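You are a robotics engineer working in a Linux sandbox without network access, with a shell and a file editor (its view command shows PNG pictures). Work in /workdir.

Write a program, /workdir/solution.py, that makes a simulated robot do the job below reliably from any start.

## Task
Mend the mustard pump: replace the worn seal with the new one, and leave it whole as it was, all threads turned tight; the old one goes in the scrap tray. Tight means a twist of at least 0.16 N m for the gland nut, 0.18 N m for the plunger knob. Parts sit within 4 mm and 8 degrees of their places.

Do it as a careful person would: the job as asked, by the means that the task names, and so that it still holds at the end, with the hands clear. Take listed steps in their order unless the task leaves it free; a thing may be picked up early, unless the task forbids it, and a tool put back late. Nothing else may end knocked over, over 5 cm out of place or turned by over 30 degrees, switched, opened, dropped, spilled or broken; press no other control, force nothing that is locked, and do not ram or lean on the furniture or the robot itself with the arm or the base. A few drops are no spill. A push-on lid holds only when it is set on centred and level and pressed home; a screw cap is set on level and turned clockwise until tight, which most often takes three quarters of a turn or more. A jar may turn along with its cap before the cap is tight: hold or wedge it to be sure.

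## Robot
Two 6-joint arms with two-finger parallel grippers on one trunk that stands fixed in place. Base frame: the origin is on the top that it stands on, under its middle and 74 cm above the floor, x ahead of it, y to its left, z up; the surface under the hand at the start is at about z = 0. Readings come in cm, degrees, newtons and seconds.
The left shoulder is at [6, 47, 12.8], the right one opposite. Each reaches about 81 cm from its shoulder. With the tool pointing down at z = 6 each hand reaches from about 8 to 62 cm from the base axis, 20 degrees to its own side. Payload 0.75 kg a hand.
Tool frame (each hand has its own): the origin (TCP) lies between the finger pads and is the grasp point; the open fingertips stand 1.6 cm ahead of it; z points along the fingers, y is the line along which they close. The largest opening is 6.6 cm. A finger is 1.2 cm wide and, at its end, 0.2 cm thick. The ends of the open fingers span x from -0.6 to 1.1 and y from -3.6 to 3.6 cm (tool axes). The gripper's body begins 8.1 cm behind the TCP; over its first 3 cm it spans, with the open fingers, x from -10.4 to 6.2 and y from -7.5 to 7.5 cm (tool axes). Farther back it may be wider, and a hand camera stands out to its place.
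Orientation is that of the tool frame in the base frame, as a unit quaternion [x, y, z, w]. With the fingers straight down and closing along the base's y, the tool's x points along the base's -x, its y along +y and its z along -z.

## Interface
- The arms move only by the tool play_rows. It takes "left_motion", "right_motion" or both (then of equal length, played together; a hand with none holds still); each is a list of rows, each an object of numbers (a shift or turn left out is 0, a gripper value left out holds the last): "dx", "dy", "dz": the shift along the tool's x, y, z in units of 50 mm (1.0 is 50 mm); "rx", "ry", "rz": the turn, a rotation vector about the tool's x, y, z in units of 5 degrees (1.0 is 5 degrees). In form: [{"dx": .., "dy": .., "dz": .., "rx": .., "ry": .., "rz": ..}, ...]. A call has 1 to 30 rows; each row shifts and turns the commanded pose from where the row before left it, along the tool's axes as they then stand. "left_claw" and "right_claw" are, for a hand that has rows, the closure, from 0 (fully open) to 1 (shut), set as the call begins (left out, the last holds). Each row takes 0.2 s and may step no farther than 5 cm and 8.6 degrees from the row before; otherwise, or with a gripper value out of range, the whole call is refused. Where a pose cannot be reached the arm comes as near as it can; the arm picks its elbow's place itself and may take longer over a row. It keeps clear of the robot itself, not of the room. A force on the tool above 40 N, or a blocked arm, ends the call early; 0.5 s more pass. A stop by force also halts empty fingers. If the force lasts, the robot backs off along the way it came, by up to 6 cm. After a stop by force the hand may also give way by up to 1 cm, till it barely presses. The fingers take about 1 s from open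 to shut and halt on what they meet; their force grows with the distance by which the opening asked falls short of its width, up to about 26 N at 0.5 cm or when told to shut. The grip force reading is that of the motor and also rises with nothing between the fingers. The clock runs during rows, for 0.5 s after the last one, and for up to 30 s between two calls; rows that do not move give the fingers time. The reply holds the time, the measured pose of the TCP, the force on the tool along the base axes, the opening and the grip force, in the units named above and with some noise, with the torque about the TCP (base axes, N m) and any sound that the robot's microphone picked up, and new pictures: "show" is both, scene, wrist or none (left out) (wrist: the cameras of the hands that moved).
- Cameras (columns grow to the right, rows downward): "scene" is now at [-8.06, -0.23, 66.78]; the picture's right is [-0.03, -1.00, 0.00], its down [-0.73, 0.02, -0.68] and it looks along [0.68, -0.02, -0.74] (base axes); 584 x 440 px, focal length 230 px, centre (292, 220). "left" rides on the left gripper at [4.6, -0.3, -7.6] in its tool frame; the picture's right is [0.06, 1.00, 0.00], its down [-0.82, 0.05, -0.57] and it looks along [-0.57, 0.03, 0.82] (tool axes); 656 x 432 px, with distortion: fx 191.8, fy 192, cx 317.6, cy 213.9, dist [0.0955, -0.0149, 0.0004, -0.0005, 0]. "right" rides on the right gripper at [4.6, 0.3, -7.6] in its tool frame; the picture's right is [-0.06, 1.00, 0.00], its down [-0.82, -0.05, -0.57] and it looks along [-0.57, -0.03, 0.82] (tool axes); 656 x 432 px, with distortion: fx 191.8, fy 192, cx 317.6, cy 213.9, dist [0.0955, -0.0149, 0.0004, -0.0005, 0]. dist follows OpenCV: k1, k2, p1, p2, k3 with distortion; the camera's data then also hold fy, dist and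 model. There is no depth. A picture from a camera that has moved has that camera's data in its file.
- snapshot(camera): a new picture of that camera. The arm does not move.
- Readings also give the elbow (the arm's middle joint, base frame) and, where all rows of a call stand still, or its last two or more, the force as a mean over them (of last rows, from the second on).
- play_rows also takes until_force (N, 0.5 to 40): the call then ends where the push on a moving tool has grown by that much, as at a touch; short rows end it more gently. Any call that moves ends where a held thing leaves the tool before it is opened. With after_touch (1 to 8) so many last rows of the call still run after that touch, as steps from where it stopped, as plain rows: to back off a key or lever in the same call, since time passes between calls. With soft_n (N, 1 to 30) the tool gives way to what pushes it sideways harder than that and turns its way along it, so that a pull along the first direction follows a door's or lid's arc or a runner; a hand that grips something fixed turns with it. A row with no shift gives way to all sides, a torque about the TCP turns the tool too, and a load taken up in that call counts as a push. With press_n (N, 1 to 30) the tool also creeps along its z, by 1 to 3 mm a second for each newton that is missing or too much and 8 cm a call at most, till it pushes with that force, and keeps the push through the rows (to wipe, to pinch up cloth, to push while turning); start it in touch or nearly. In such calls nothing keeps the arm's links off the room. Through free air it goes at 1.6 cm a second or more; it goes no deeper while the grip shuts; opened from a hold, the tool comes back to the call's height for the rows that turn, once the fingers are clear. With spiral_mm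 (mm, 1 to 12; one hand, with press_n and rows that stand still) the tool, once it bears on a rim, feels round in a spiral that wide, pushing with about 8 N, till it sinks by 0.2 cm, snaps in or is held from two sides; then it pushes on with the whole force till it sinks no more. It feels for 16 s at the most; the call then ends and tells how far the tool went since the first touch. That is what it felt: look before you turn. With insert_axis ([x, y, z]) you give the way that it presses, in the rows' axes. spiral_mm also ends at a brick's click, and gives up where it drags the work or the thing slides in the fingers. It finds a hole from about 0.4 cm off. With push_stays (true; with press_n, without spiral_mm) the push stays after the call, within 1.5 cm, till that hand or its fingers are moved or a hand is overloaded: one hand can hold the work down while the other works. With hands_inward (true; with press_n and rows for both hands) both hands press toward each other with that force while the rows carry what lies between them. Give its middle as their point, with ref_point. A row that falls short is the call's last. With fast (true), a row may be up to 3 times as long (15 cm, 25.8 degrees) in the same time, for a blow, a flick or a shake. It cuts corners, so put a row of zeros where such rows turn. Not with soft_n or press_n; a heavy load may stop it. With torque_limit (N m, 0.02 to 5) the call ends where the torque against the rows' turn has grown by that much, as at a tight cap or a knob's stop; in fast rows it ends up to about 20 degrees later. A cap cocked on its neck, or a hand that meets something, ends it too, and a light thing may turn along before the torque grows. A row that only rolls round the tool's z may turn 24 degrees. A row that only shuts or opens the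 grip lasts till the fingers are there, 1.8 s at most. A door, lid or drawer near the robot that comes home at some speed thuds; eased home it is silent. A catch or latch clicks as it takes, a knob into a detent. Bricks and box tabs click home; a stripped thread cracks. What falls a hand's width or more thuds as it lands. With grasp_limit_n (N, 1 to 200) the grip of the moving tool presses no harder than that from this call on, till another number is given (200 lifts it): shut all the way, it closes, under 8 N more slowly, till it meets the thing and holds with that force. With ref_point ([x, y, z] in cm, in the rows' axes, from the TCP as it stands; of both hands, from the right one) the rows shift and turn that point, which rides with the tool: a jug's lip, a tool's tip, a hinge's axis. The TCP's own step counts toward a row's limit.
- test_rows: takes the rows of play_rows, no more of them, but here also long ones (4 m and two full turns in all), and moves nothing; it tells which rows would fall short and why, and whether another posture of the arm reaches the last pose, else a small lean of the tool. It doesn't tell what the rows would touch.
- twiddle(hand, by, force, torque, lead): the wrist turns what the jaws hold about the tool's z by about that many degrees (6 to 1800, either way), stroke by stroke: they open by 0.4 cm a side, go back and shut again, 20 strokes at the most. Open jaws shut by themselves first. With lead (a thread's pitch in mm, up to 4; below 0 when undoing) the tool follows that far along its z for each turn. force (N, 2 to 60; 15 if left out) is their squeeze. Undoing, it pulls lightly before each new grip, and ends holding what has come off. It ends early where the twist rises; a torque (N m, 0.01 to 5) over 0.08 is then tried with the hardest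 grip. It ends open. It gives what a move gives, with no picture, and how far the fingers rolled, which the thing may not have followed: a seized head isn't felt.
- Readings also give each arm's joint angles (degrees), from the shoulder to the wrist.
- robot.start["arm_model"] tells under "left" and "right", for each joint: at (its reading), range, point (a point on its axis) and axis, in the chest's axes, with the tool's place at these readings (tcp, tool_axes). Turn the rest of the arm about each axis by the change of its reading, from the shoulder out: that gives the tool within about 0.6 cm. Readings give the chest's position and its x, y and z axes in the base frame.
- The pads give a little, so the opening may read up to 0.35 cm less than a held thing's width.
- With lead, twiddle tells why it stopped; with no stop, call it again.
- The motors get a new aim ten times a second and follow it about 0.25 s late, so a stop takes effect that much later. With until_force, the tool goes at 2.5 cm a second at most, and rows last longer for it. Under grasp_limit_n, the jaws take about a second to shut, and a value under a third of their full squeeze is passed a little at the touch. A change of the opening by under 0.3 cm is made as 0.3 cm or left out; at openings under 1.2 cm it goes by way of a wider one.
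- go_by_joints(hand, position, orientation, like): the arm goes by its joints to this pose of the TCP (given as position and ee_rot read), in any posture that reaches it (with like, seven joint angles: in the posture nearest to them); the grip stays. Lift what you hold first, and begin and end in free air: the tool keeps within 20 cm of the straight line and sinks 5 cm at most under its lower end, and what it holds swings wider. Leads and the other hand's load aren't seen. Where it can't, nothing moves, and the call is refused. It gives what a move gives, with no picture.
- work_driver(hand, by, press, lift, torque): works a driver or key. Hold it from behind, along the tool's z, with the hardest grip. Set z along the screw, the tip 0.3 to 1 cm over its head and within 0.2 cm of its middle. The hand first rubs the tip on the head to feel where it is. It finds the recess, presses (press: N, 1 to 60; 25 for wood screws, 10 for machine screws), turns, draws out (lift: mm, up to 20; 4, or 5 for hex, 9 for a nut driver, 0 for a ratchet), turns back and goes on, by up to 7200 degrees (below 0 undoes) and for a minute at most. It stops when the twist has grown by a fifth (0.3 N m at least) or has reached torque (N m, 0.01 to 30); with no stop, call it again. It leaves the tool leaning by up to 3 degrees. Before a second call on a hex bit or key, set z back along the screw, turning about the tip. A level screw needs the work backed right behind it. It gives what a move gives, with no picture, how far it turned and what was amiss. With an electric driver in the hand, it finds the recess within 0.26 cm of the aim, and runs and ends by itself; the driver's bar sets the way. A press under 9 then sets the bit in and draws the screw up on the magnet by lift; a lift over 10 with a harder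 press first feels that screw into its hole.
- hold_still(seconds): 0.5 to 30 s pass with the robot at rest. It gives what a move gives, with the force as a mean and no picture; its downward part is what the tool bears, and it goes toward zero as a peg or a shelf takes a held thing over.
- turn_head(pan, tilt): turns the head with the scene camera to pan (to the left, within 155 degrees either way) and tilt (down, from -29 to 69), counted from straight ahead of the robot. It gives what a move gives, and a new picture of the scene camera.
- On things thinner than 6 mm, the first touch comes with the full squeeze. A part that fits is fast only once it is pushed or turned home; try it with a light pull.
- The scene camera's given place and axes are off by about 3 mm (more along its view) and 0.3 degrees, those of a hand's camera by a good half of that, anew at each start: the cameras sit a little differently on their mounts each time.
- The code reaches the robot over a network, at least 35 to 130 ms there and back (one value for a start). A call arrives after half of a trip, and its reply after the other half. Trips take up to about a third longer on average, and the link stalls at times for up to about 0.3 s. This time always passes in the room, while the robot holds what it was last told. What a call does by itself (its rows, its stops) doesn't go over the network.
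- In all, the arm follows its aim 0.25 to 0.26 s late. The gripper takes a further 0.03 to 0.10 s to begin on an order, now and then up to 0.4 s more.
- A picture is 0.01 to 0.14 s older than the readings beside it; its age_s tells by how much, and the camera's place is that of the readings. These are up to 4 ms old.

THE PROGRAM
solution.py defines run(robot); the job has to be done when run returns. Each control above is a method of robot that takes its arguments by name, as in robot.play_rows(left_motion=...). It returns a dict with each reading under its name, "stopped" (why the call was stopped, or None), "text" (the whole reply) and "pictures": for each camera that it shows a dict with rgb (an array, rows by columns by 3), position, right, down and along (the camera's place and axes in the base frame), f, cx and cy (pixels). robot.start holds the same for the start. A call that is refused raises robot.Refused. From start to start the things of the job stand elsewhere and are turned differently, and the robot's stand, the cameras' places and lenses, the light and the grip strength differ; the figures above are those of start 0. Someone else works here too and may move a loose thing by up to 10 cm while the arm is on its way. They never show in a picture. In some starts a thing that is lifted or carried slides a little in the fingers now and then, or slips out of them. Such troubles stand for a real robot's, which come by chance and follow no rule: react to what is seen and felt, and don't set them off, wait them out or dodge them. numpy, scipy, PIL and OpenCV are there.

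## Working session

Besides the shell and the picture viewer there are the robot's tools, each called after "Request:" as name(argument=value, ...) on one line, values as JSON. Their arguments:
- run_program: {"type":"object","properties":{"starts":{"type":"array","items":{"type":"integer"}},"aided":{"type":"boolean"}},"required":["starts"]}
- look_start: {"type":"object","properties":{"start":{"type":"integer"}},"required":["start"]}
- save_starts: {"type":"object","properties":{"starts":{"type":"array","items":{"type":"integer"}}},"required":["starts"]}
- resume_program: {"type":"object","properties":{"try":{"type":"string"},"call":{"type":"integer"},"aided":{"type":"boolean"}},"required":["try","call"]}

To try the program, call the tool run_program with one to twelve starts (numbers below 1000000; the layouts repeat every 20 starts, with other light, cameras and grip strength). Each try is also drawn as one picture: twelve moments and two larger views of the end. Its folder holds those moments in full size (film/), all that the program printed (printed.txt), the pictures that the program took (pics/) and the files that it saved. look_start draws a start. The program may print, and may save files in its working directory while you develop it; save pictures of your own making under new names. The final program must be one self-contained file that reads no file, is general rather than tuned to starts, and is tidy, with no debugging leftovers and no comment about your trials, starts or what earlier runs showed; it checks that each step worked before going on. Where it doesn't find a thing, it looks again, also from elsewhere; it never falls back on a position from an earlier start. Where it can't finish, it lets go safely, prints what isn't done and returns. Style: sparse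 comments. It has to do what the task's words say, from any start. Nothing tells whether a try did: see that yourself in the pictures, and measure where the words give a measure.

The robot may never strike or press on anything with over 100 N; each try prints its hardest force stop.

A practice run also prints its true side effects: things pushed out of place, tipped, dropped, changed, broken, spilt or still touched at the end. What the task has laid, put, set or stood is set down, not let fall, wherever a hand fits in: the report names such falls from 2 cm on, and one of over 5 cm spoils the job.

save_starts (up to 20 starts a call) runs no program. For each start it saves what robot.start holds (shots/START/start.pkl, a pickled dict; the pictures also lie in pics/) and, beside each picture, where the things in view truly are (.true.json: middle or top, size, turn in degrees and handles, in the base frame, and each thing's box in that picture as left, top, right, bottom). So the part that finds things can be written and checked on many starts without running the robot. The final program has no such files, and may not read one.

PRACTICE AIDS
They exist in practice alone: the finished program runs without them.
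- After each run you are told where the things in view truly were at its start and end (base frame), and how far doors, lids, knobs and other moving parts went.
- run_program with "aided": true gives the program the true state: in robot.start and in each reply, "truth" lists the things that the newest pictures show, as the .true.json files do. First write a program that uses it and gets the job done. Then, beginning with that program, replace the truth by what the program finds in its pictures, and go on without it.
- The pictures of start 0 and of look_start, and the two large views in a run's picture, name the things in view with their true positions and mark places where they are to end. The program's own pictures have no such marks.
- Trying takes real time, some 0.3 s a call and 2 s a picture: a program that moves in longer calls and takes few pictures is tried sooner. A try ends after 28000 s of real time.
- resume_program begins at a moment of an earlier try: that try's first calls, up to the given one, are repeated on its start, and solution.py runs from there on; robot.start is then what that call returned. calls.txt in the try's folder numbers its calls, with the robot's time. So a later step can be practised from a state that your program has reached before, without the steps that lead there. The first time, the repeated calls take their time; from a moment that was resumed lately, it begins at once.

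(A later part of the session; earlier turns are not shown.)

```bash
cd /workdir && ls && wc -l src/*.py dev/*.py && cat src/a_vision.py
```

```text
dev
pics
runs
shots
solution.py
src
start0
  236 src/a_vision.py
  180 src/b_hand.py
   19 src/c_parts.py
   37 dev/ba.py
   57 dev/ba2.py
  122 dev/base.py
   46 dev/dbg.py
   26 dev/e1.py
   21 dev/e2.py
   19 dev/e3.py
   21 dev/e4.py
   18 dev/e5.py
   51 dev/e6.py
   13 dev/e7.py
   26 dev/e8.py
   41 dev/fing.py
  158 dev/fit.py
   24 dev/kin.py
   16 dev/mont.py
   17 dev/off.py
   20 dev/vis.py
   45 dev/x0.py
    9 dev/x1.py
   21 dev/x2.py
   39 dev/x3.py
    6 dev/x4.py
 1288 total
"""Replaces the worn seal of the mustard pump. Lengths are in cm, angles in degrees."""
import cv2
import numpy as np
from scipy.ndimage import map_coordinates
from scipy.spatial.transform import Rotation

UP = np.array([0., 0., 1.])


def unit(v):
    return v / (np.linalg.norm(v, axis=-1, keepdims=True) + 1e-12)


def rot(v):
    return cv2.Rodrigues(np.radians(np.asarray(v, float)))[0]


def rotvec(R):
    return Rotation.from_matrix(R).as_rotvec(degrees=True)


def angle(a, b):
    return float(np.degrees(np.arccos(np.clip(a @ b, -1, 1))))


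def basis(axis, toward):
    e = unit(toward - axis * (axis @ toward))
    return np.stack([e, np.cross(axis, e), axis], 1)


def refine(residual, x, sigma, weight, scale, rounds=3):
    """Robust Gauss-Newton with a zero-mean prior on x."""
    for _ in range(rounds):
        r = residual(x)
        J = np.stack([(residual(x + 1e-4 * e) - r) / 1e-4 for e in np.eye(len(x))], 1)
        Jw = J.T * (weight / (1 + (r / scale) ** 2))
        x = x - np.linalg.solve(Jw @ J + np.diag(sigma ** -2.), Jw @ r + x / sigma ** 2)
    return x


class Shape:
    """A round part: solids (r, z0, z1) and the edges (arc, r, z, channel) that it shows."""

    def __init__(self, solids, edges):
        self.solids, self.edges = solids, edges
        self.radius = max(s[0] for s in solids)
        self.height = max(s[2] for s in solids)


class View:
    """A picture and its camera."""

    def __init__(self, pic, R=None, t=None):
        self.rgb = pic['rgb'].astype(np.float32)
        if R is None:
            u, _, v = np.linalg.svd(np.stack([pic['right'], pic['down'], pic['along']], 1))
            R, t = u @ v, np.array(pic['position'], float)
        self.R, self.t = R, t
        self.K = np.array([[pic['f'], 0, pic['cx']], [0, pic.get('fy', pic['f']), pic['cy']], [0, 0, 1.]])
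        self.dist = np.array(pic.get('dist', [0.] * 5), float)
        self.h, self.w = self.rgb.shape[:2]
        self.free = np.ones((self.h, self.w), np.uint8)
        self.cache = {}

    def pixels(self, Q):
        z = np.maximum(Q[..., 2], .5)
        x, y = Q[..., 0] / z, Q[..., 1] / z
        k1, k2, p1, p2, _ = self.dist
        r2 = np.minimum(x * x + y * y, 4.5)
        g = 1 + k1 * r2 + k2 * r2 * r2
        x, y = x * g + 2 * p1 * x * y + p2 * (r2 + 2 * x * x), y * g + p1 * (r2 + 2 * y * y) + 2 * p2 * x * y
        return np.stack([self.K[0, 0] * x + self.K[0, 2], self.K[1, 1] * y + self.K[1, 2]], -1)

    def project(self, P):
        return self.pixels((np.asarray(P, float) - self.t) @ self.R)

    def rays(self, uv):
        uv = np.asarray(uv, float).reshape(-1, 1, 2)
        n = cv2.undistortPointsIter(uv, self.K, self.dist, None, None, (3, 30, 1e-6))[:, 0]
        return unit(np.c_[n, np.ones(len(n))]) @ self.R.T

    def on_plane(self, uv, z):
        d = self.rays(uv)
        return self.t + d * ((z - self.t[2]) / np.minimum(d[:, 2:], -1e-3))

    def sees(self, uv):
        u, v = np.round(uv).astype(int).T
        inside = (u > 4) & (u < self.w - 5) & (v > 4) & (v < self.h - 5)
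        return inside & (self.free[np.clip(v, 0, self.h - 1), np.clip(u, 0, self.w - 1)] > 0)

    def blank(self, P, margin=3):
        hull = cv2.convexHull(np.clip(self.project(P), -2000, 2000).round().astype(np.int32))
        cv2.fillConvexPoly(self.free, hull, 0)
        cv2.polylines(self.free, [hull], True, 0, 2 * margin + 1)

    def channel(self, name):
        if name not in self.cache:
            r, g, b = cv2.split(cv2.GaussianBlur(self.rgb, (0, 0), .6))
            self.cache[name] = CHANNELS[name](r, g, b)
        return self.cache[name]


# Each channel is higher on its part than around it; a step of 1 is a faint edge.
CHANNELS = {
    'yellow': lambda r, g, b: (np.minimum(r, g) - b) / 10,
    'grey': lambda r, g, b: 20 * (b - r) / ((r + g + b) / 3 + 30),
    'dark': lambda r, g, b: -(r + g + b) / 24,
    'light': lambda r, g, b: (r + g + b) / 24,
    'blue': lambda r, g, b: (b - r) / 8,
}


def hidden(P, eye, solids):
    out = np.zeros(len(P), bool)
    D = eye - P + [0, 0, 1e-9]
    nearest = -(P[:, :2] * D[:, :2]).sum(1) / ((D[:, :2] ** 2).sum(1) + 1e-9)
    for r, z0, z1 in solids:
        ta, tb = (z0 - P[:, 2]) / D[:, 2], (z1 - P[:, 2]) / D[:, 2]
        lo, hi = np.maximum(np.minimum(ta, tb), 0), np.minimum(np.maximum(ta, tb), 1)
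        t = np.clip(nearest, lo, np.maximum(hi, lo))
        out |= (hi > lo) & (np.linalg.norm(P[:, :2] + t[:, None] * D[:, :2], axis=1) < r)
    return out


def outline(edge, eye, focal):
    """Points, tangents and outward normals of an edge, for an eye in the x-z plane."""
    arc, r, z = edge[:3]
    limb = np.arccos(min(abs(r) / eye[0], 1))
    if arc == 'side':
        n = max(2, int((z[1] - z[0]) * 3)) if limb > .3 else 0
        zs, th = np.tile(np.linspace(z[0], z[1], n + 2)[1:-1], 2), np.repeat([limb, -limb], n)
        T = np.tile(UP, (2 * n, 1))
    else:
        n = int(np.clip(1.8 * abs(r) * focal / np.hypot(eye[0], eye[2] - z), 20, 120))
        th = (np.arange(n) + .5) / n * 2 * np.pi - np.pi
        lo, hi = {'far': (limb, 4), 'back': (1.9, 4), 'near': (0, limb), 'all': (0, 4)}[arc]
        th = th[(abs(th) > lo) & (abs(th) < hi)]
        zs, T = th * 0 + z, np.stack([-np.sin(th), np.cos(th), th * 0], 1)
    N = np.stack([np.cos(th), np.sin(th), th * 0], 1)
    return N * abs(r) + zs[:, None] * UP, T, N * np.sign(r)


def edge_points(view, shapes, foot, axis, levels, blockers):
    B = basis(axis, view.t - foot)
    eye, groups = (view.t - foot) @ B, []
    for i, (shape, h) in enumerate(zip(shapes, levels)):
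        solids = [(r - .06, z0 + h + .03, z1 + h - .03) for r, z0, z1 in shape.solids]
        solids += [(r + .12, z0 + k + .03, z1 + k + .1) for other, k in zip(shapes[i + 1:], levels[i + 1:])
                   for r, z0, z1 in other.solids]
        for edge in shape.edges:
            P, T, N = outline(edge, eye - h * UP, view.K[0, 0])
            W = foot + (P + h * UP) @ B.T
            uv = view.project(W)
            n = unit(view.project(W + .01 * T @ B.T) - uv)[:, ::-1] * [1, -1]
            n *= np.sign(((view.project(W + .01 * N @ B.T) - uv) * n).sum(1))[:, None]
            ok = view.sees(uv) & ~hidden(P + h * UP, eye, solids)
            for other, c, a in blockers:
                C = basis(a, view.t - c)
                ok &= ~hidden((W - c) @ C, (view.t - c) @ C, [(r + .2, z0 - .15, z1 + .15) for r, z0, z1 in other.solids])
            if ok.any():
                groups.append(dict(part=np.full(ok.sum(), i), channel=edge[3], P=P[ok], uv=uv[ok], n=n[ok]))
    return B, groups


def find_edges(view, channel, uv, n, reach):
    """Offset along each normal at which the channel falls most, and a weight for it."""
    t = np.arange(-reach - 1, reach + 1.01, .5)
    profile = 0
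    for side in (-1, 0, 1):
        q = uv[:, None] + n[:, None] * t[:, None] + side * n[:, None, ::-1] * [1, -1]
        profile = profile + map_coordinates(view.channel(channel), [q[..., 1], q[..., 0]], order=1, mode='nearest') / 3
    G, t = profile[:, :-4] - profile[:, 4:], t[2:-2]
    peak = (G[:, 1:-1] >= G[:, :-2]) & (G[:, 1:-1] > G[:, 2:])
    score = np.where(peak, G[:, 1:-1] * (1 - .5 * (t[1:-1] / reach) ** 2), 0)
    k, i = score.argmax(1) + 1, np.arange(len(uv))
    before, top, after = G[i, k - 1], G[i, k], G[i, k + 1]
    offset = t[k] + .5 * np.clip(.5 * (before - after) / np.minimum(before - 2 * top + after, -1e-6), -1, 1)
    return offset, np.where(score.max(1) > 0, np.clip(top - .6, 0, 1), 0)


def best_shift(view, groups, reach):
    d = np.arange(-reach, reach + 1)
    score = np.zeros((len(d), len(d)))
    for g in groups:
        gy, gx = np.gradient(cv2.GaussianBlur(view.channel(g['channel']), (0, 0), 1.5))
        u, v = g['uv'].round().astype(int).T[:, :, None, None]
        u, v = np.clip(u + d, 0, view.w - 1), np.clip(v + d[:, None], 0, view.h - 1)
        fall = -(gx[v, u] * g['n'][:, 0, None, None] + gy[v, u] * g['n'][:, 1, None, None])
        score += (np.clip(fall, -.3, 1) * view.free[v, u]).sum(0)
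    row, col = np.unravel_index(score.argmax(), score.shape)
    return np.array([d[col], d[row]], float)


class Fit:
    """Pose of coaxial shapes in a view, from a guess and how far off it may be."""

    def __init__(self, view, shapes, foot, axis, levels=(0,), shift=.5, tilt=2., slide=0., search=0, blockers=()):
        count, levels = len(shapes), np.array(levels, float)
        sigma = np.r_[np.ones(3) * shift, [np.radians(tilt)] * 2, np.ones(count) * slide] + 1e-5
        pivot, across = levels.mean() + shapes[-1].height / 2, basis(axis, view.t - foot)[:, :2]

        def pose(x):
            a = unit(axis + across @ x[3:5])
            return foot + pivot * (axis - a) + x[:3], a, levels + x[5:]

        def residual(x):
            c, a, h = pose(x)
            return ((view.project(c + (P + h[part, None] * UP) @ basis(a, B[:, 0]).T) - found) * n).sum(1)

        x = np.zeros(5 + count)
        self.view, self.foot, self.axis, self.levels = view, foot, axis, levels
        self.share, self.count = np.zeros(count), np.zeros(count, int)
        for reach in (0,) * bool(search) + (6, 4, 2.5, 2, 2):
            B, groups = edge_points(view, shapes, *pose(x), blockers)
            if not groups:
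                return
            P, uv, n, part = (np.concatenate([g[k] for g in groups]) for k in ('P', 'uv', 'n', 'part'))
            if reach:
                offset, weight = np.hstack([find_edges(view, g['channel'], g['uv'], g['n'], reach) for g in groups])
                found = uv + n * offset[:, None]
                x = refine(residual, x, sigma, weight * 1.5, reach / 4)
            else:
                shifts = [best_shift(view, [g for g in groups if g['part'][0] == i], search) for i in range(count)]
                found = uv + np.array(shifts)[part]
                x = refine(residual, x, sigma, np.full(len(P), .03), 8)
        self.foot, self.axis, self.levels = pose(x)
        good = (weight > .3) & (abs(residual(x)) < 1)
        self.count = np.bincount(part[good], minlength=count)
        self.share = self.count / np.maximum(np.bincount(part, minlength=count), 1)
        self.points = (P + self.levels[part, None] * UP)[good], found[good], n[good]
        self.uv, self.good = uv, good

    def at(self, height):
        return self.foot + height * self.axis
```

```bash
cd /workdir && cat src/b_hand.py src/c_parts.py
```

```text
JOINTS = [0, 1, 3, 4, 5, 6]
PLAY = np.array([.17, .85, .45, .22, .3, .3])  # how far friction leaves each joint behind its aim
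OPEN = 6.6
TIP = 1.65
FINGER_EDGE = np.array([[1.507, 1.635, -1.5], [.928, .014, 1.712], [-.08, -.01, 1.646], [-1.762, .454, -3.]])
FINGER_HULL = np.r_[FINGER_EDGE, [[2., 3.2, -4.], [2.2, 4.5, -6.], [-2.6, .7, -5.5], [-2.6, 4.5, -5.5]]]
STILL = [{'dx': 0.}]


class Trouble(Exception):
    pass


class Hand:
    """One arm. Its poses are those of a model that is corrected by what its camera sees."""

    def __init__(self, robot, side):
        self.robot, self.side, self.sign = robot, side, 1 if side == 'left' else -1
        model, chest = robot.start['arm_model'][side], np.array([0, 0, robot.start['chest position'][2]])
        self.q0, self.range = np.array(model['at'])[JOINTS], np.array(model['range'])[JOINTS]
        self.points, self.axes = np.array(model['point'])[JOINTS] + chest, unit(np.array(model['axis'])[JOINTS])
        self.p0 = np.array(model['tcp']) + chest
        self.R0 = Rotation.from_matrix(np.array(model['tool_axes']).T).as_matrix()
        self.mount = np.array([4.66, -.28 * self.sign, -7.57])
        self.mount_R = Rotation.from_euler('zyx', (90 - 4.2 * self.sign, -35, -2.42 * self.sign), degrees=True).as_matrix()
        self.fix = np.zeros(12)  # joint offsets, shift and turn of the camera
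        self.lag = np.zeros(6)
        self.take(robot.start)

    def chain(self, q):
        R, t, points, axes = np.eye(3), np.zeros(3), [], []
        for point, axis, turn in zip(self.points, self.axes, q - self.q0):
            points.append(R @ point + t)
            axes.append(R @ axis)
            Q = rot(axis * turn)
            t, R = t + R @ (point - Q @ point), R @ Q
        return R @ self.p0 + t, R @ self.R0, np.array(points), np.array(axes)

    def pose(self, q):
        return self.chain(q + self.fix[:6])[:2]

    def jacobian(self, q):
        p, R, points, axes = self.chain(q)
        return p, R, np.vstack([np.radians(np.cross(axes, p - points).T), axes.T])

    def solve(self, p, along, roll, q):
        """Joint angles that put the TCP at p with the fingers pointing along, and what is left over."""
        q = np.r_[q[:5], roll]
        for _ in range(40):
            at, R, J = self.jacobian(q + self.fix[:6])
            e = np.r_[p - at, R[:, :2].T @ np.degrees(np.cross(R[:, 2], along))]
            if abs(e).max() < 2e-3:
                break
            J = np.vstack([J[:3], R[:, :2].T @ J[3:]])[:, :5]
            step = np.linalg.solve(J.T @ J + 1e-4 * np.eye(5), J.T @ e)
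            q[:5] += step * min(1, 15 / abs(step).max())
            q[:5] = np.clip(q[:5], self.range[:5, 0] + 3, self.range[:5, 1] - 2)
        return q, abs(e).max()

    def take(self, reply):
        self.reply = reply
        q = np.array(reply[self.side + '_joint angles'])[JOINTS]
        p, R, J = self.jacobian(q)
        read = Rotation.from_quat(reply[self.side + '_ee_rot']).as_matrix()
        Jw = J.T * np.array([100, 100, 100, 15, 15, 15.]) ** 2
        e = np.r_[reply[self.side + '_position'] - p, rotvec(read @ R.T)]
        self.q = q + np.linalg.solve(Jw @ J + 900 * np.eye(6), Jw @ e)
        self.p, self.R = self.pose(self.q)
        self.width = reply[self.side + '_grip_width']
        self.squeeze = reply[self.side + '_grasp_force']
        return reply

    def play(self, rows, width=None, **options):
        options[self.side + '_motion'] = rows
        if width is not None:
            options[self.side + '_claw'] = float(np.clip(1 - width / OPEN, 0, 1))
        return self.take(self.robot.play_rows(**options))

    def follow(self, path, **options):
        """Plays a joint path, aiming ahead of each joint by its friction."""
        lag, anchor = self.lag.copy(), self.q.copy()
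        aims = [self.q + lag]
        for q in path:
            moves = abs(q - anchor) > .3 * PLAY
            lag, anchor = np.where(moves, PLAY * np.sign(q - anchor), lag), np.where(moves, q, anchor)
            aims.append(q + lag)
        poses = [self.chain(q)[:2] for q in aims]
        steps = [np.r_[R.T @ (p1 - p), rotvec(R.T @ R1)] / 5 for (p, R), (p1, R1) in zip(poses, poses[1:])]
        rows = [dict(zip(('dx', 'dy', 'dz', 'rx', 'ry', 'rz'), s.tolist())) for s in steps]
        for i in range(0, len(rows), 30):
            reply = self.play(rows[i:i + 30], **options)
            if reply['stopped']:
                self.lag = np.zeros(6)
                return reply
        self.lag = np.clip(aims[-1] - self.q, -1.5 * PLAY, 1.5 * PLAY)
        return reply

    def line(self, q, p, along, roll, step=2.5):
        """Joint path from q, with the TCP on a straight line."""
        p0, R0 = self.pose(q)
        end, _ = self.solve(p, along, roll, q)
        swing = abs(roll - q[5]) + abs(end[0] - q[0]) + angle(R0[:, 2], along)
        n = max(1, int(np.ceil(max(np.linalg.norm(p - p0) / step, swing / 7))))
        path, start = [q], q[5]
        for t in np.arange(1, n + 1) / n:
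            path.append(self.solve(p0 + (p - p0) * t, unit(R0[:, 2] * (1 - t) + along * t), start + (roll - start) * t,
                                   path[-1])[0])
        return path[1:]

    def move(self, p, along=-UP, roll=None, step=2.5, **options):
        roll = self.q[5] if roll is None else roll
        return self.follow(self.line(self.q, np.asarray(p, float), along, roll, step), **options)

    def settle(self, p, along=-UP, roll=None, within=.08, height=.25, tries=4, **options):
        roll = self.q[5] if roll is None else roll
        for _ in range(tries):
            reply = self.move(p, along, roll, **options)
            e = self.R.T @ (p - self.p)
            if reply['stopped'] or (np.hypot(*e[:2]) < within and abs(e[2]) < height):
                break
        return reply

    def spin(self, roll):
        """Rolls the wrist alone."""
        turn = (roll - self.q[5]) * -self.sign
        n = int(abs(turn) // 22) + 1
        return self.play([{'rz': float(turn / n / 5)}] * n)

    def jaws(self, width, force=None):
        return self.play(STILL, width, **({} if force is None else {'grasp_limit_n': force}))

    def camera(self, q, fix):
        p, R = self.chain(q + fix[:6])[:2]
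        return R @ self.mount_R @ rot(fix[9:12]), p + R @ (self.mount + fix[6:9])

    def view(self, reply):
        view = View(reply['pictures'][self.side], *self.camera(self.q, self.fix))
        view.q = self.q
        for side in (-1, 1):
            view.blank(self.p + ((FINGER_HULL + [0, self.width / 2, 0]) * [1, side, 1]) @ self.R.T)
        return view

    def look(self):
        return self.view(self.play(STILL, show='wrist'))

    def find_mount(self, reply):
        """Finds how the camera sits on the hand from the outline of the open fingers."""
        view = View(reply['pictures'][self.side], self.mount_R, self.mount)
        P, T = [], []
        for side in (-1, 1):
            corners = (FINGER_EDGE + [0, OPEN / 2, 0]) * [1, side, 1]
            for a, b, n in zip(corners, corners[1:], (16, 8, 20)):
                P.append(np.linspace(a, b, n + 4)[2:-2])
                T.append(np.tile(side * (b - a), (n, 1)))
        P, T, x = np.concatenate(P), np.concatenate(T), np.zeros(3)
        for reach in (12, 10, 8, 6, 4, 3, 2, 2):
            uv = view.project(P - x)
            n = unit(view.project(P + .001 * T - x) - uv)[:, ::-1] * [-1, 1]
            offset, weight = find_edges(view, 'dark', uv, n, reach)
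            x = refine(lambda x: ((view.project(P - x) - uv) * n).sum(1) - offset, x, np.full(3, .25), weight, reach / 4, 2)
        self.mount = self.mount + x
        return np.mean((abs(offset) < .7) & (weight > .3))

    def calibrate(self, fits, foot):
        """Corrects the arm model so that the upright pump stands in one place in all these views."""
        def residual(x):
            out, c = [], foot + np.r_[x[12:], 0]
            for fit in fits:
                (R, t), (P, uv, n) = self.camera(fit.view.q, x), fit.points
                out.append(((fit.view.pixels((c + P @ basis(UP, t - c).T - t) @ R) - uv) * n).sum(1))
            return np.concatenate(out)

        sigma = np.array([1.2, .8, 1.2, 2, 2, 2, .03, .03, .05, .25, .25, .25, .5, .5])
        x = refine(residual, np.zeros(14), sigma, .3, 30)
        x = refine(residual, x, sigma, .3, 1)
        self.fix = x[:12]
        self.p, self.R = self.pose(self.q)
        return foot + np.r_[x[12:], 0]


LID_Z, NUT_Z, KNOB_Z, ROD_TOP = 10.4, 11.5, 19.3, 20.8
JAR = Shape([(5.7, 0, 10)], [('near', 5.7, 0, 'dark')])
LID = Shape([(6, -.5, 0)], [('far', 6, 0, 'grey')])
NUT = Shape([(2.15, 0, 3.8)], [('all', 2.14, 3.8, 'dark')])
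NUT_SIDE = Shape(NUT.solids, [('far', 2.14, 3.8, 'dark'), ('near', 2.14, 0, 'dark'), ('side', 2.14, (0, 3.8), 'dark')])
KNOB = Shape([(2.05, 0, 1.7), (1.89, 1.7, 2.02)],
             [('back', 1.89, 2.02, 'yellow'), ('far', 2.05, 1.7, 'yellow'), ('near', 2.05, .04, 'yellow'),
              ('side', 2.05, (0, 1.7), 'yellow')])


def ring(r, h, channel):
    return Shape([(r, 0, h)], [('far', r, h, channel), ('near', r, 0, channel), ('side', r, (0, h), channel)])


BUSH = ring(1.25, 1.2, 'light')
SEAL = ring(1.35, 1., 'blue')
SPRING = ring(1.08, 4., 'grey')
```

```bash
cd /workdir && cat dev/mk.sh dev/dbg.py dev/off.py dev/x0.py dev/x3.py dev/x4.py dev/mont.py
```

```text
#!/bin/bash
cd /workdir; cat src/[a-z]_*.py dev/dbg.py "$@" > solution.py
import pickle as _pk, time as _time
np.set_printoptions(precision=2, suppress=True, linewidth=170)
_F = open('dbg.txt', 'w', buffering=1)
LOG = []
VIEWS = []
def dbg(*a): _F.write(' '.join(str(x) for x in a) + '\n')
_STD = ('time_s', 'left_', 'right_', 'chest', 'head', 'left joints', 'right joints', 'stops so far')
def extra(r): return ' | '.join(l for l in r['text'].split('\n') if not l.startswith(_STD))
class Spy:
    def __init__(s, robot): s.r = robot; s.start = robot.start; s.Refused = robot.Refused; LOG.append(robot.start)
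    def __getattr__(s, k):
        f = getattr(s.r, k)
        def g(**kw):
            r = f(**kw); LOG.append(r)
            e = extra(r)
            if r['stopped'] or (e and k != 'snapshot' and not kw.get('show')): dbg('   !', len(LOG) - 1, k, r['stopped'], e[:300])
            return r
        return g
def truth(name):
    for r in LOG[::-1]:
        for t in r.get('truth', []):
            if 'centre' in t and name in t['name']: return t
def say(H, text='', *names):
    r = H.reply
    dbg(len(LOG) - 1, H.side[0], 't', r['time_s'], text, 'p', H.p, 'tilt', np.degrees(H.R[:2, 2]), 'roll %.0f' % H.q[5], 'w', H.width, H.squeeze, 'F', r[H.side + '_force'], 'Tz', r[H.side + '_torque'][2])
    for t in r.get('truth', []):
        if 'centre' in t and any(n in t['name'] for n in names): dbg('        ', t['name'], t['centre'], 'yaw', t['yaw'], 'tilt', t['tilt'], t['foot_top_z'])
def draw(view, fits, box=None, s=3):
    im = cv2.resize(view.rgb.astype(np.uint8)[..., ::-1], None, fx=s, fy=s, interpolation=cv2.INTER_CUBIC)
    cs, _ = cv2.findContours(cv2.resize(view.free, None, fx=s, fy=s, interpolation=0), cv2.RETR_LIST, cv2.CHAIN_APPROX_NONE); cv2.drawContours(im, cs, -1, (255, 0, 255), 1)
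    for f in fits:
        if f is None or not hasattr(f, 'uv'): continue
        for (u, v), ok in zip(f.uv, f.good): cv2.circle(im, (int((u + .5) * s), int((v + .5) * s)), 1, (0, 255, 0) if ok else (0, 0, 255), -1)
    if box: im = im[int(box[1] * s):int(box[3] * s), int(box[0] * s):int(box[2] * s)]
    return im
def tile(ims, cols, out='/tmp/m.png'):
    h = max(i.shape[0] for i in ims); w = max(i.shape[1] for i in ims)
    ims = [cv2.copyMakeBorder(i, 0, h - i.shape[0], 0, w - i.shape[1], 0) for i in ims]
    while len(ims) % cols: ims.append(ims[0] * 0)
    cv2.imwrite(out, np.vstack([np.hstack(ims[i:i + cols]) for i in range(0, len(ims), cols)]))
_look = Hand.look
def _look2(s):
    v = _look(s); v.n = len(LOG) - 1
    VIEWS.append(dict(n=v.n, side=s.side, R=v.R, t=v.t, p=s.p, tR=s.R, q=s.q, w=s.width)); return v
Hand.look = _look2
def dump(**kw): _pk.dump(dict(log=LOG, views=VIEWS, **kw), open('log.pkl', 'wb'))
# offline use: from off import *
import os, sys, pickle, glob
os.chdir('/tmp')
for _f in sorted(glob.glob('/workdir/src/[a-z]_*.py')) + ['/workdir/dev/dbg.py']: exec(compile(open(_f).read(), _f, 'exec'))
class Run:
    def __init__(s, name):
        d = pickle.load(open(glob.glob(f'/workdir/runs/{name}*/log.pkl')[0], 'rb')); s.d = d; s.log = d['log']; s.meta = {m['n']: m for m in d['views']}
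    def view(s, n):
        m = s.meta[n]; v = View(s.log[n]['pictures'][m['side']], m['R'], m['t']); v.q = m['q']; v.p, v.tR, v.width, v.n = m['p'], m['tR'], m['w'], n
        for side in (-1, 1): v.blank(m['p'] + ((FINGER_HULL + [0, m['w'] / 2, 0]) * [1, side, 1]) @ m['tR'].T)
        return v
    def truth(s, n, name):
        for r in s.log[n::-1]:
            for t in r.get('truth', []):
                if 'centre' in t and name in t['name']: return t
def label(im, t):
    im = im.copy(); cv2.putText(im, str(t), (3, 16), 0, 0.55, (0, 0, 0), 3); cv2.putText(im, str(t), (3, 16), 0, 0.55, (0, 255, 0), 1); return im
def facing(H, p, d):
    """roll at which the tool's -x (the camera's view) points along d"""
    q, _ = H.solve(np.asarray(p, float), -UP, 0, H.q); R = H.pose(q)[1]
    turn = np.degrees(np.arctan2(-R[:, 1] @ d, -R[:, 0] @ d))
    return float(np.clip(turn * -H.sign, -170, 170))
def setup(robot):
    global A, B, C
    hands = {s: Hand(robot, s) for s in ('left', 'right')}
    for h in hands.values(): h.find_mount(robot.start)
    c = np.array(truth('knob')['centre']) * [1, 1, 0]
    A, B = (hands['right'], hands['left']) if c[1] < 0 else (hands['left'], hands['right'])
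    B.move([max(B.p[0] - 6, 20), B.p[1] + 3 * B.sign, 31]); B.move([14, 26 * B.sign, 30], roll=90)
    A.take(LOG[-1]); sg = A.sign; fits = []
    def shot(top):
        v = A.look(); f = Fit(v, [JAR, LID, NUT if top else NUT_SIDE, KNOB], c, UP, [0, LID_Z, NUT_Z, KNOB_Z], 1, 5, search=25); fits.append(f)
    for d, z in ((22, 26), (21, 12)):
        p = c + [-6, d * sg, z]; A.move(p, roll=facing(A, p, c - p)); shot(False)
    A.move(A.p * [1, 1, 0] + 25 * UP)
    for roll in (-120, 0, 120):
        A.move(c + 25 * UP, roll=roll); shot(True)
    C = A.calibrate(fits, c); dbg('cal', A.fix, C, [f.share for f in fits])
    _pk.dump((A.side, A.fix, A.mount, B.mount, C), open('/workdir/dev/cal.pkl', 'wb'))
def resume(robot):
    global A, B, C
    side, fix, m1, m2, C = _pk.load(open('/workdir/dev/cal.pkl', 'rb'))
    class Rb: start = _pk.load(open('/workdir/shots/0/start.pkl', 'rb'))
    A, B = Hand(Rb, side), Hand(Rb, 'left' if side == 'right' else 'right')
    A.fix, A.mount, B.mount = fix, m1, m2; A.robot = B.robot = robot; A.take(robot.start); B.take(robot.start)
def see(shapes, levels, slide=0., quiet=False):
    global C
    f = Fit(A.look(), shapes, C, UP, levels, np.array([.5, .5, .08]), .5, slide=slide, search=10)
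    C = f.at(levels[-1]) * [1, 1, 0]
    if not quiet: dbg('     see', f.view.n, C, f.foot[2].round(2), np.degrees(f.axis[:2]), f.levels, f.share)
    return f
def undo(shapes, levels, grip, n, names, pitch, force=20, free=None):
    levels = list(levels); r0 = -150 * A.sign
    for i in range(n):
        A.spin(r0)
        f = see(shapes, levels, [0] * (len(levels) - 1) + [.3]); levels[-1] = f.levels[-1]
        if free and levels[-1] > free: break
        A.settle(f.at(levels[-1] + grip), roll=r0); say(A, 'err %s' % (A.p - f.at(levels[-1] + grip)))
        A.jaws(0, force); say(A, 'grip')
        A.play([dict(rz=-4., dz=-pitch / 18 / 5)] * 15); say(A, 'turned', *names)
        A.jaws(2 * shapes[-1].radius + 1.2)
    return levels[-1]
N = ('gland', 'pump', 'bush', 'seal')
def park(xy, z, names):
    xy = np.array([*xy, 0.]); roll = facing(A, xy + 10 * UP, C - xy)
    A.move(xy + UP * A.p[2]); A.move(xy + UP * (z + 2), roll=roll); A.look()
    A.settle(xy + UP * (z + .4), step=1); A.move(xy + UP * (z - .1), step=.3); say(A, 'down', *names)
    A.jaws(A.width + 1.2); A.move(xy + UP * (z + 4)); A.look(); say(A, 'parked', *names); A.move(xy + UP * 24)
def lift(z0, names):
    for h in (z0 + 1.5, z0 + 4.5):
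        A.move(C + UP * h, step=.7); A.look(); say(A, 'lift', *names)
    A.settle(C + UP * 24.2, step=.7, tries=2); A.look(); say(A, 'lift', *names)
def pick(name, shape, grip, force):
    c = np.array(truth(name)['centre']) * [1, 1, 0]; roll = facing(A, c + 10 * UP, C - c)
    A.move(c + 24 * UP); A.move(c + UP * (shape.height + 4), roll=roll); A.jaws(2 * shape.radius + 1.6)
    for z in (shape.height + 2, grip):
        f = Fit(A.look(), [shape], c, UP, shift=np.array([1, 1, .1]), tilt=.5, search=20); c = f.foot * [1, 1, 0]; dbg('    part', f.view.n, f.foot, f.share)
        A.settle(c + UP * z, step=1)
    A.jaws(0, force); say(A, 'grip', name); A.move(c + UP * 8)
    f = Fit(A.look(), [shape], A.p + A.R[:, 2] * grip, -A.R[:, 2], shift=.2, tilt=2); off = A.R.T @ (f.foot - A.p)
    dbg('    held', f.view.n, off, np.degrees(A.R.T @ f.axis)[:2], f.share); say(A, 'held', name)
    A.move(c + 24 * UP, roll=0); return off
def thread(off, seat, names, shapes=[LID], levels=[LID_Z]):
    A.move(C + UP * 24.2 + A.R[:, 0] * 3.); see(shapes, levels)
    for z in (21.4, 20.2, 18.7, 17, seat + 1, seat + .3, seat - .2):
        p = C + UP * z - A.R @ off
        A.settle(p, step=.5, tries=4 if z > 20 else 1); A.look(); say(A, 'foot %.1f err %s' % (z, A.p - p), *names)
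def run(robot):
    robot = Spy(robot); resume(robot)
    z = undo([LID, NUT], [LID_Z, 12.35], 2.6, 3, (), .2)
    A.spin(0); f = see([LID, NUT], [LID_Z, z], [0, .3])
    A.settle(f.at(12.7 + 2.2)); A.jaws(0, 20); say(A, 'grip')
    A.settle(C + UP * 24.4, step=.7, tries=2); park((8, -14), 2.2, ('gland',))
    for name, z, xy in (('bush', 13.7, (29, -22.5)), ('worn', 12.7, (34, -19))):
        A.move(C + UP * 24, roll=0); A.settle(C + UP * 18.5, tries=2); see([LID], [LID_Z]); A.jaws(4)
        A.settle(C + UP * (z + TIP + .25), step=1); see([LID], [LID_Z]); A.jaws(0, 12); say(A, 'grip', name); A.look()
        lift(z + 1.9, (name, 'pump')); park(xy, 1.9, (name,))
    A.move(C + UP * 24, roll=0); A.settle(C + UP * 19, tries=2); A.look(); A.move(C + UP * 24)
    dump()
    off = pick('bush', BUSH, 1.9, 12); thread(off, 12.7, ('bush', 'pump')); A.jaws(4); A.look(); say(A, 'released', 'bush', 'pump')
    dump()
def run(robot):
    robot = Spy(robot)
    for s in ('left', 'right'):
        H = Hand(robot, s); H.take(LOG[-1]); H.move([26, 47 * H.sign, 33], roll=0, step=4); say(H)
    H.play(STILL, show='both')
    dump()
import sys, cv2, numpy as np
# mont.py out cols scale [x0,y0,x1,y1|all] files...
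out,cols,sc,crop=sys.argv[1],int(sys.argv[2]),float(sys.argv[3]),sys.argv[4]
ims=[]
for f in sys.argv[5:]:
    a=cv2.imread(f)
    if crop!='all':
        x0,y0,x1,y1=map(int,crop.split(',')); a=a[y0:y1,x0:x1]
    a=cv2.resize(a,None,fx=sc,fy=sc,interpolation=cv2.INTER_CUBIC if sc>1 else cv2.INTER_AREA)
    t=f.split('/'); t=(t[1][:14]+' ' if len(t)>2 else '')+t[-1][:-4]
    cv2.putText(a,t,(3,14),0,0.45,(0,0,0),3);cv2.putText(a,t,(3,14),0,0.45,(0,255,0),1)
    ims.append(a)
h=max(i.shape[0] for i in ims);w=max(i.shape[1] for i in ims)
ims=[cv2.copyMakeBorder(i,0,h-i.shape[0],0,w-i.shape[1],0) for i in ims]
while len(ims)%cols: ims.append(ims[0]*0)
cv2.imwrite(out,np.vstack([np.hstack(ims[i:i+cols]) for i in range(0,len(ims),cols)]))
```

```bash
cd /workdir && ls runs/ | tail -30 && ls runs/021_start20 runs/021_start20/pics && python3 dev/mont.py /tmp/m.png 4 0.8 all runs/021_start2?/pics/*scene*.png; ls runs/021_start2?/pics/ | head -30
```

```text
006_start0
007_start0
008_start0
008_start11
008_start8
009_start0
010_start0
011_start0
012_start0
013_start3
014_start11
014_start2
014_start3
014_start8
015_start3
016_start3
017_start3
018_start3
019_start3
020_start3
021_start20
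021_start21
021_start22
021_start23
021_start24
021_start25
021_start26
021_start27
021_start28
021_start29
runs/021_start20:
calls.txt
dbg.txt
film
film.png
log.pkl
pics
printed.txt
solution.py

runs/021_start20/pics:
000_left.json
000_left.png
000_right.json
000_right.png
000_scene.json
000_scene.png
003_right.json
003_right.png
003_scene.json
003_scene.png
runs/021_start20/pics/:
000_left.json
000_left.png
000_right.json
000_right.png
000_scene.json
000_scene.png
003_right.json
003_right.png
003_scene.json
003_scene.png

runs/021_start21/pics/:
000_left.json
000_left.png
000_right.json
000_right.png
000_scene.json
000_scene.png
004_right.json
004_right.png
004_scene.json
004_scene.png

runs/021_start22/pics/:
000_left.json
000_left.png
000_right.json
000_right.png
000_scene.json
```

View /workdir/start0/pics/000_scene.png

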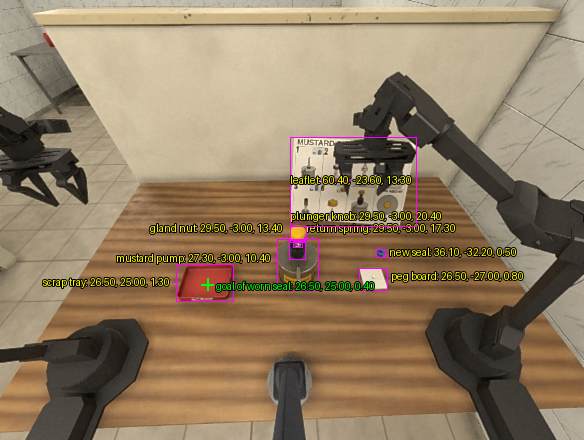

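```bash
cd /workdir && python3 dev/mont.py /tmp/m.png 3 1.2 60,100,520,440 $(for d in runs/021_start2?; do ls $d/pics/*scene.png | tail -1; done)
```

```text
(no output)
```

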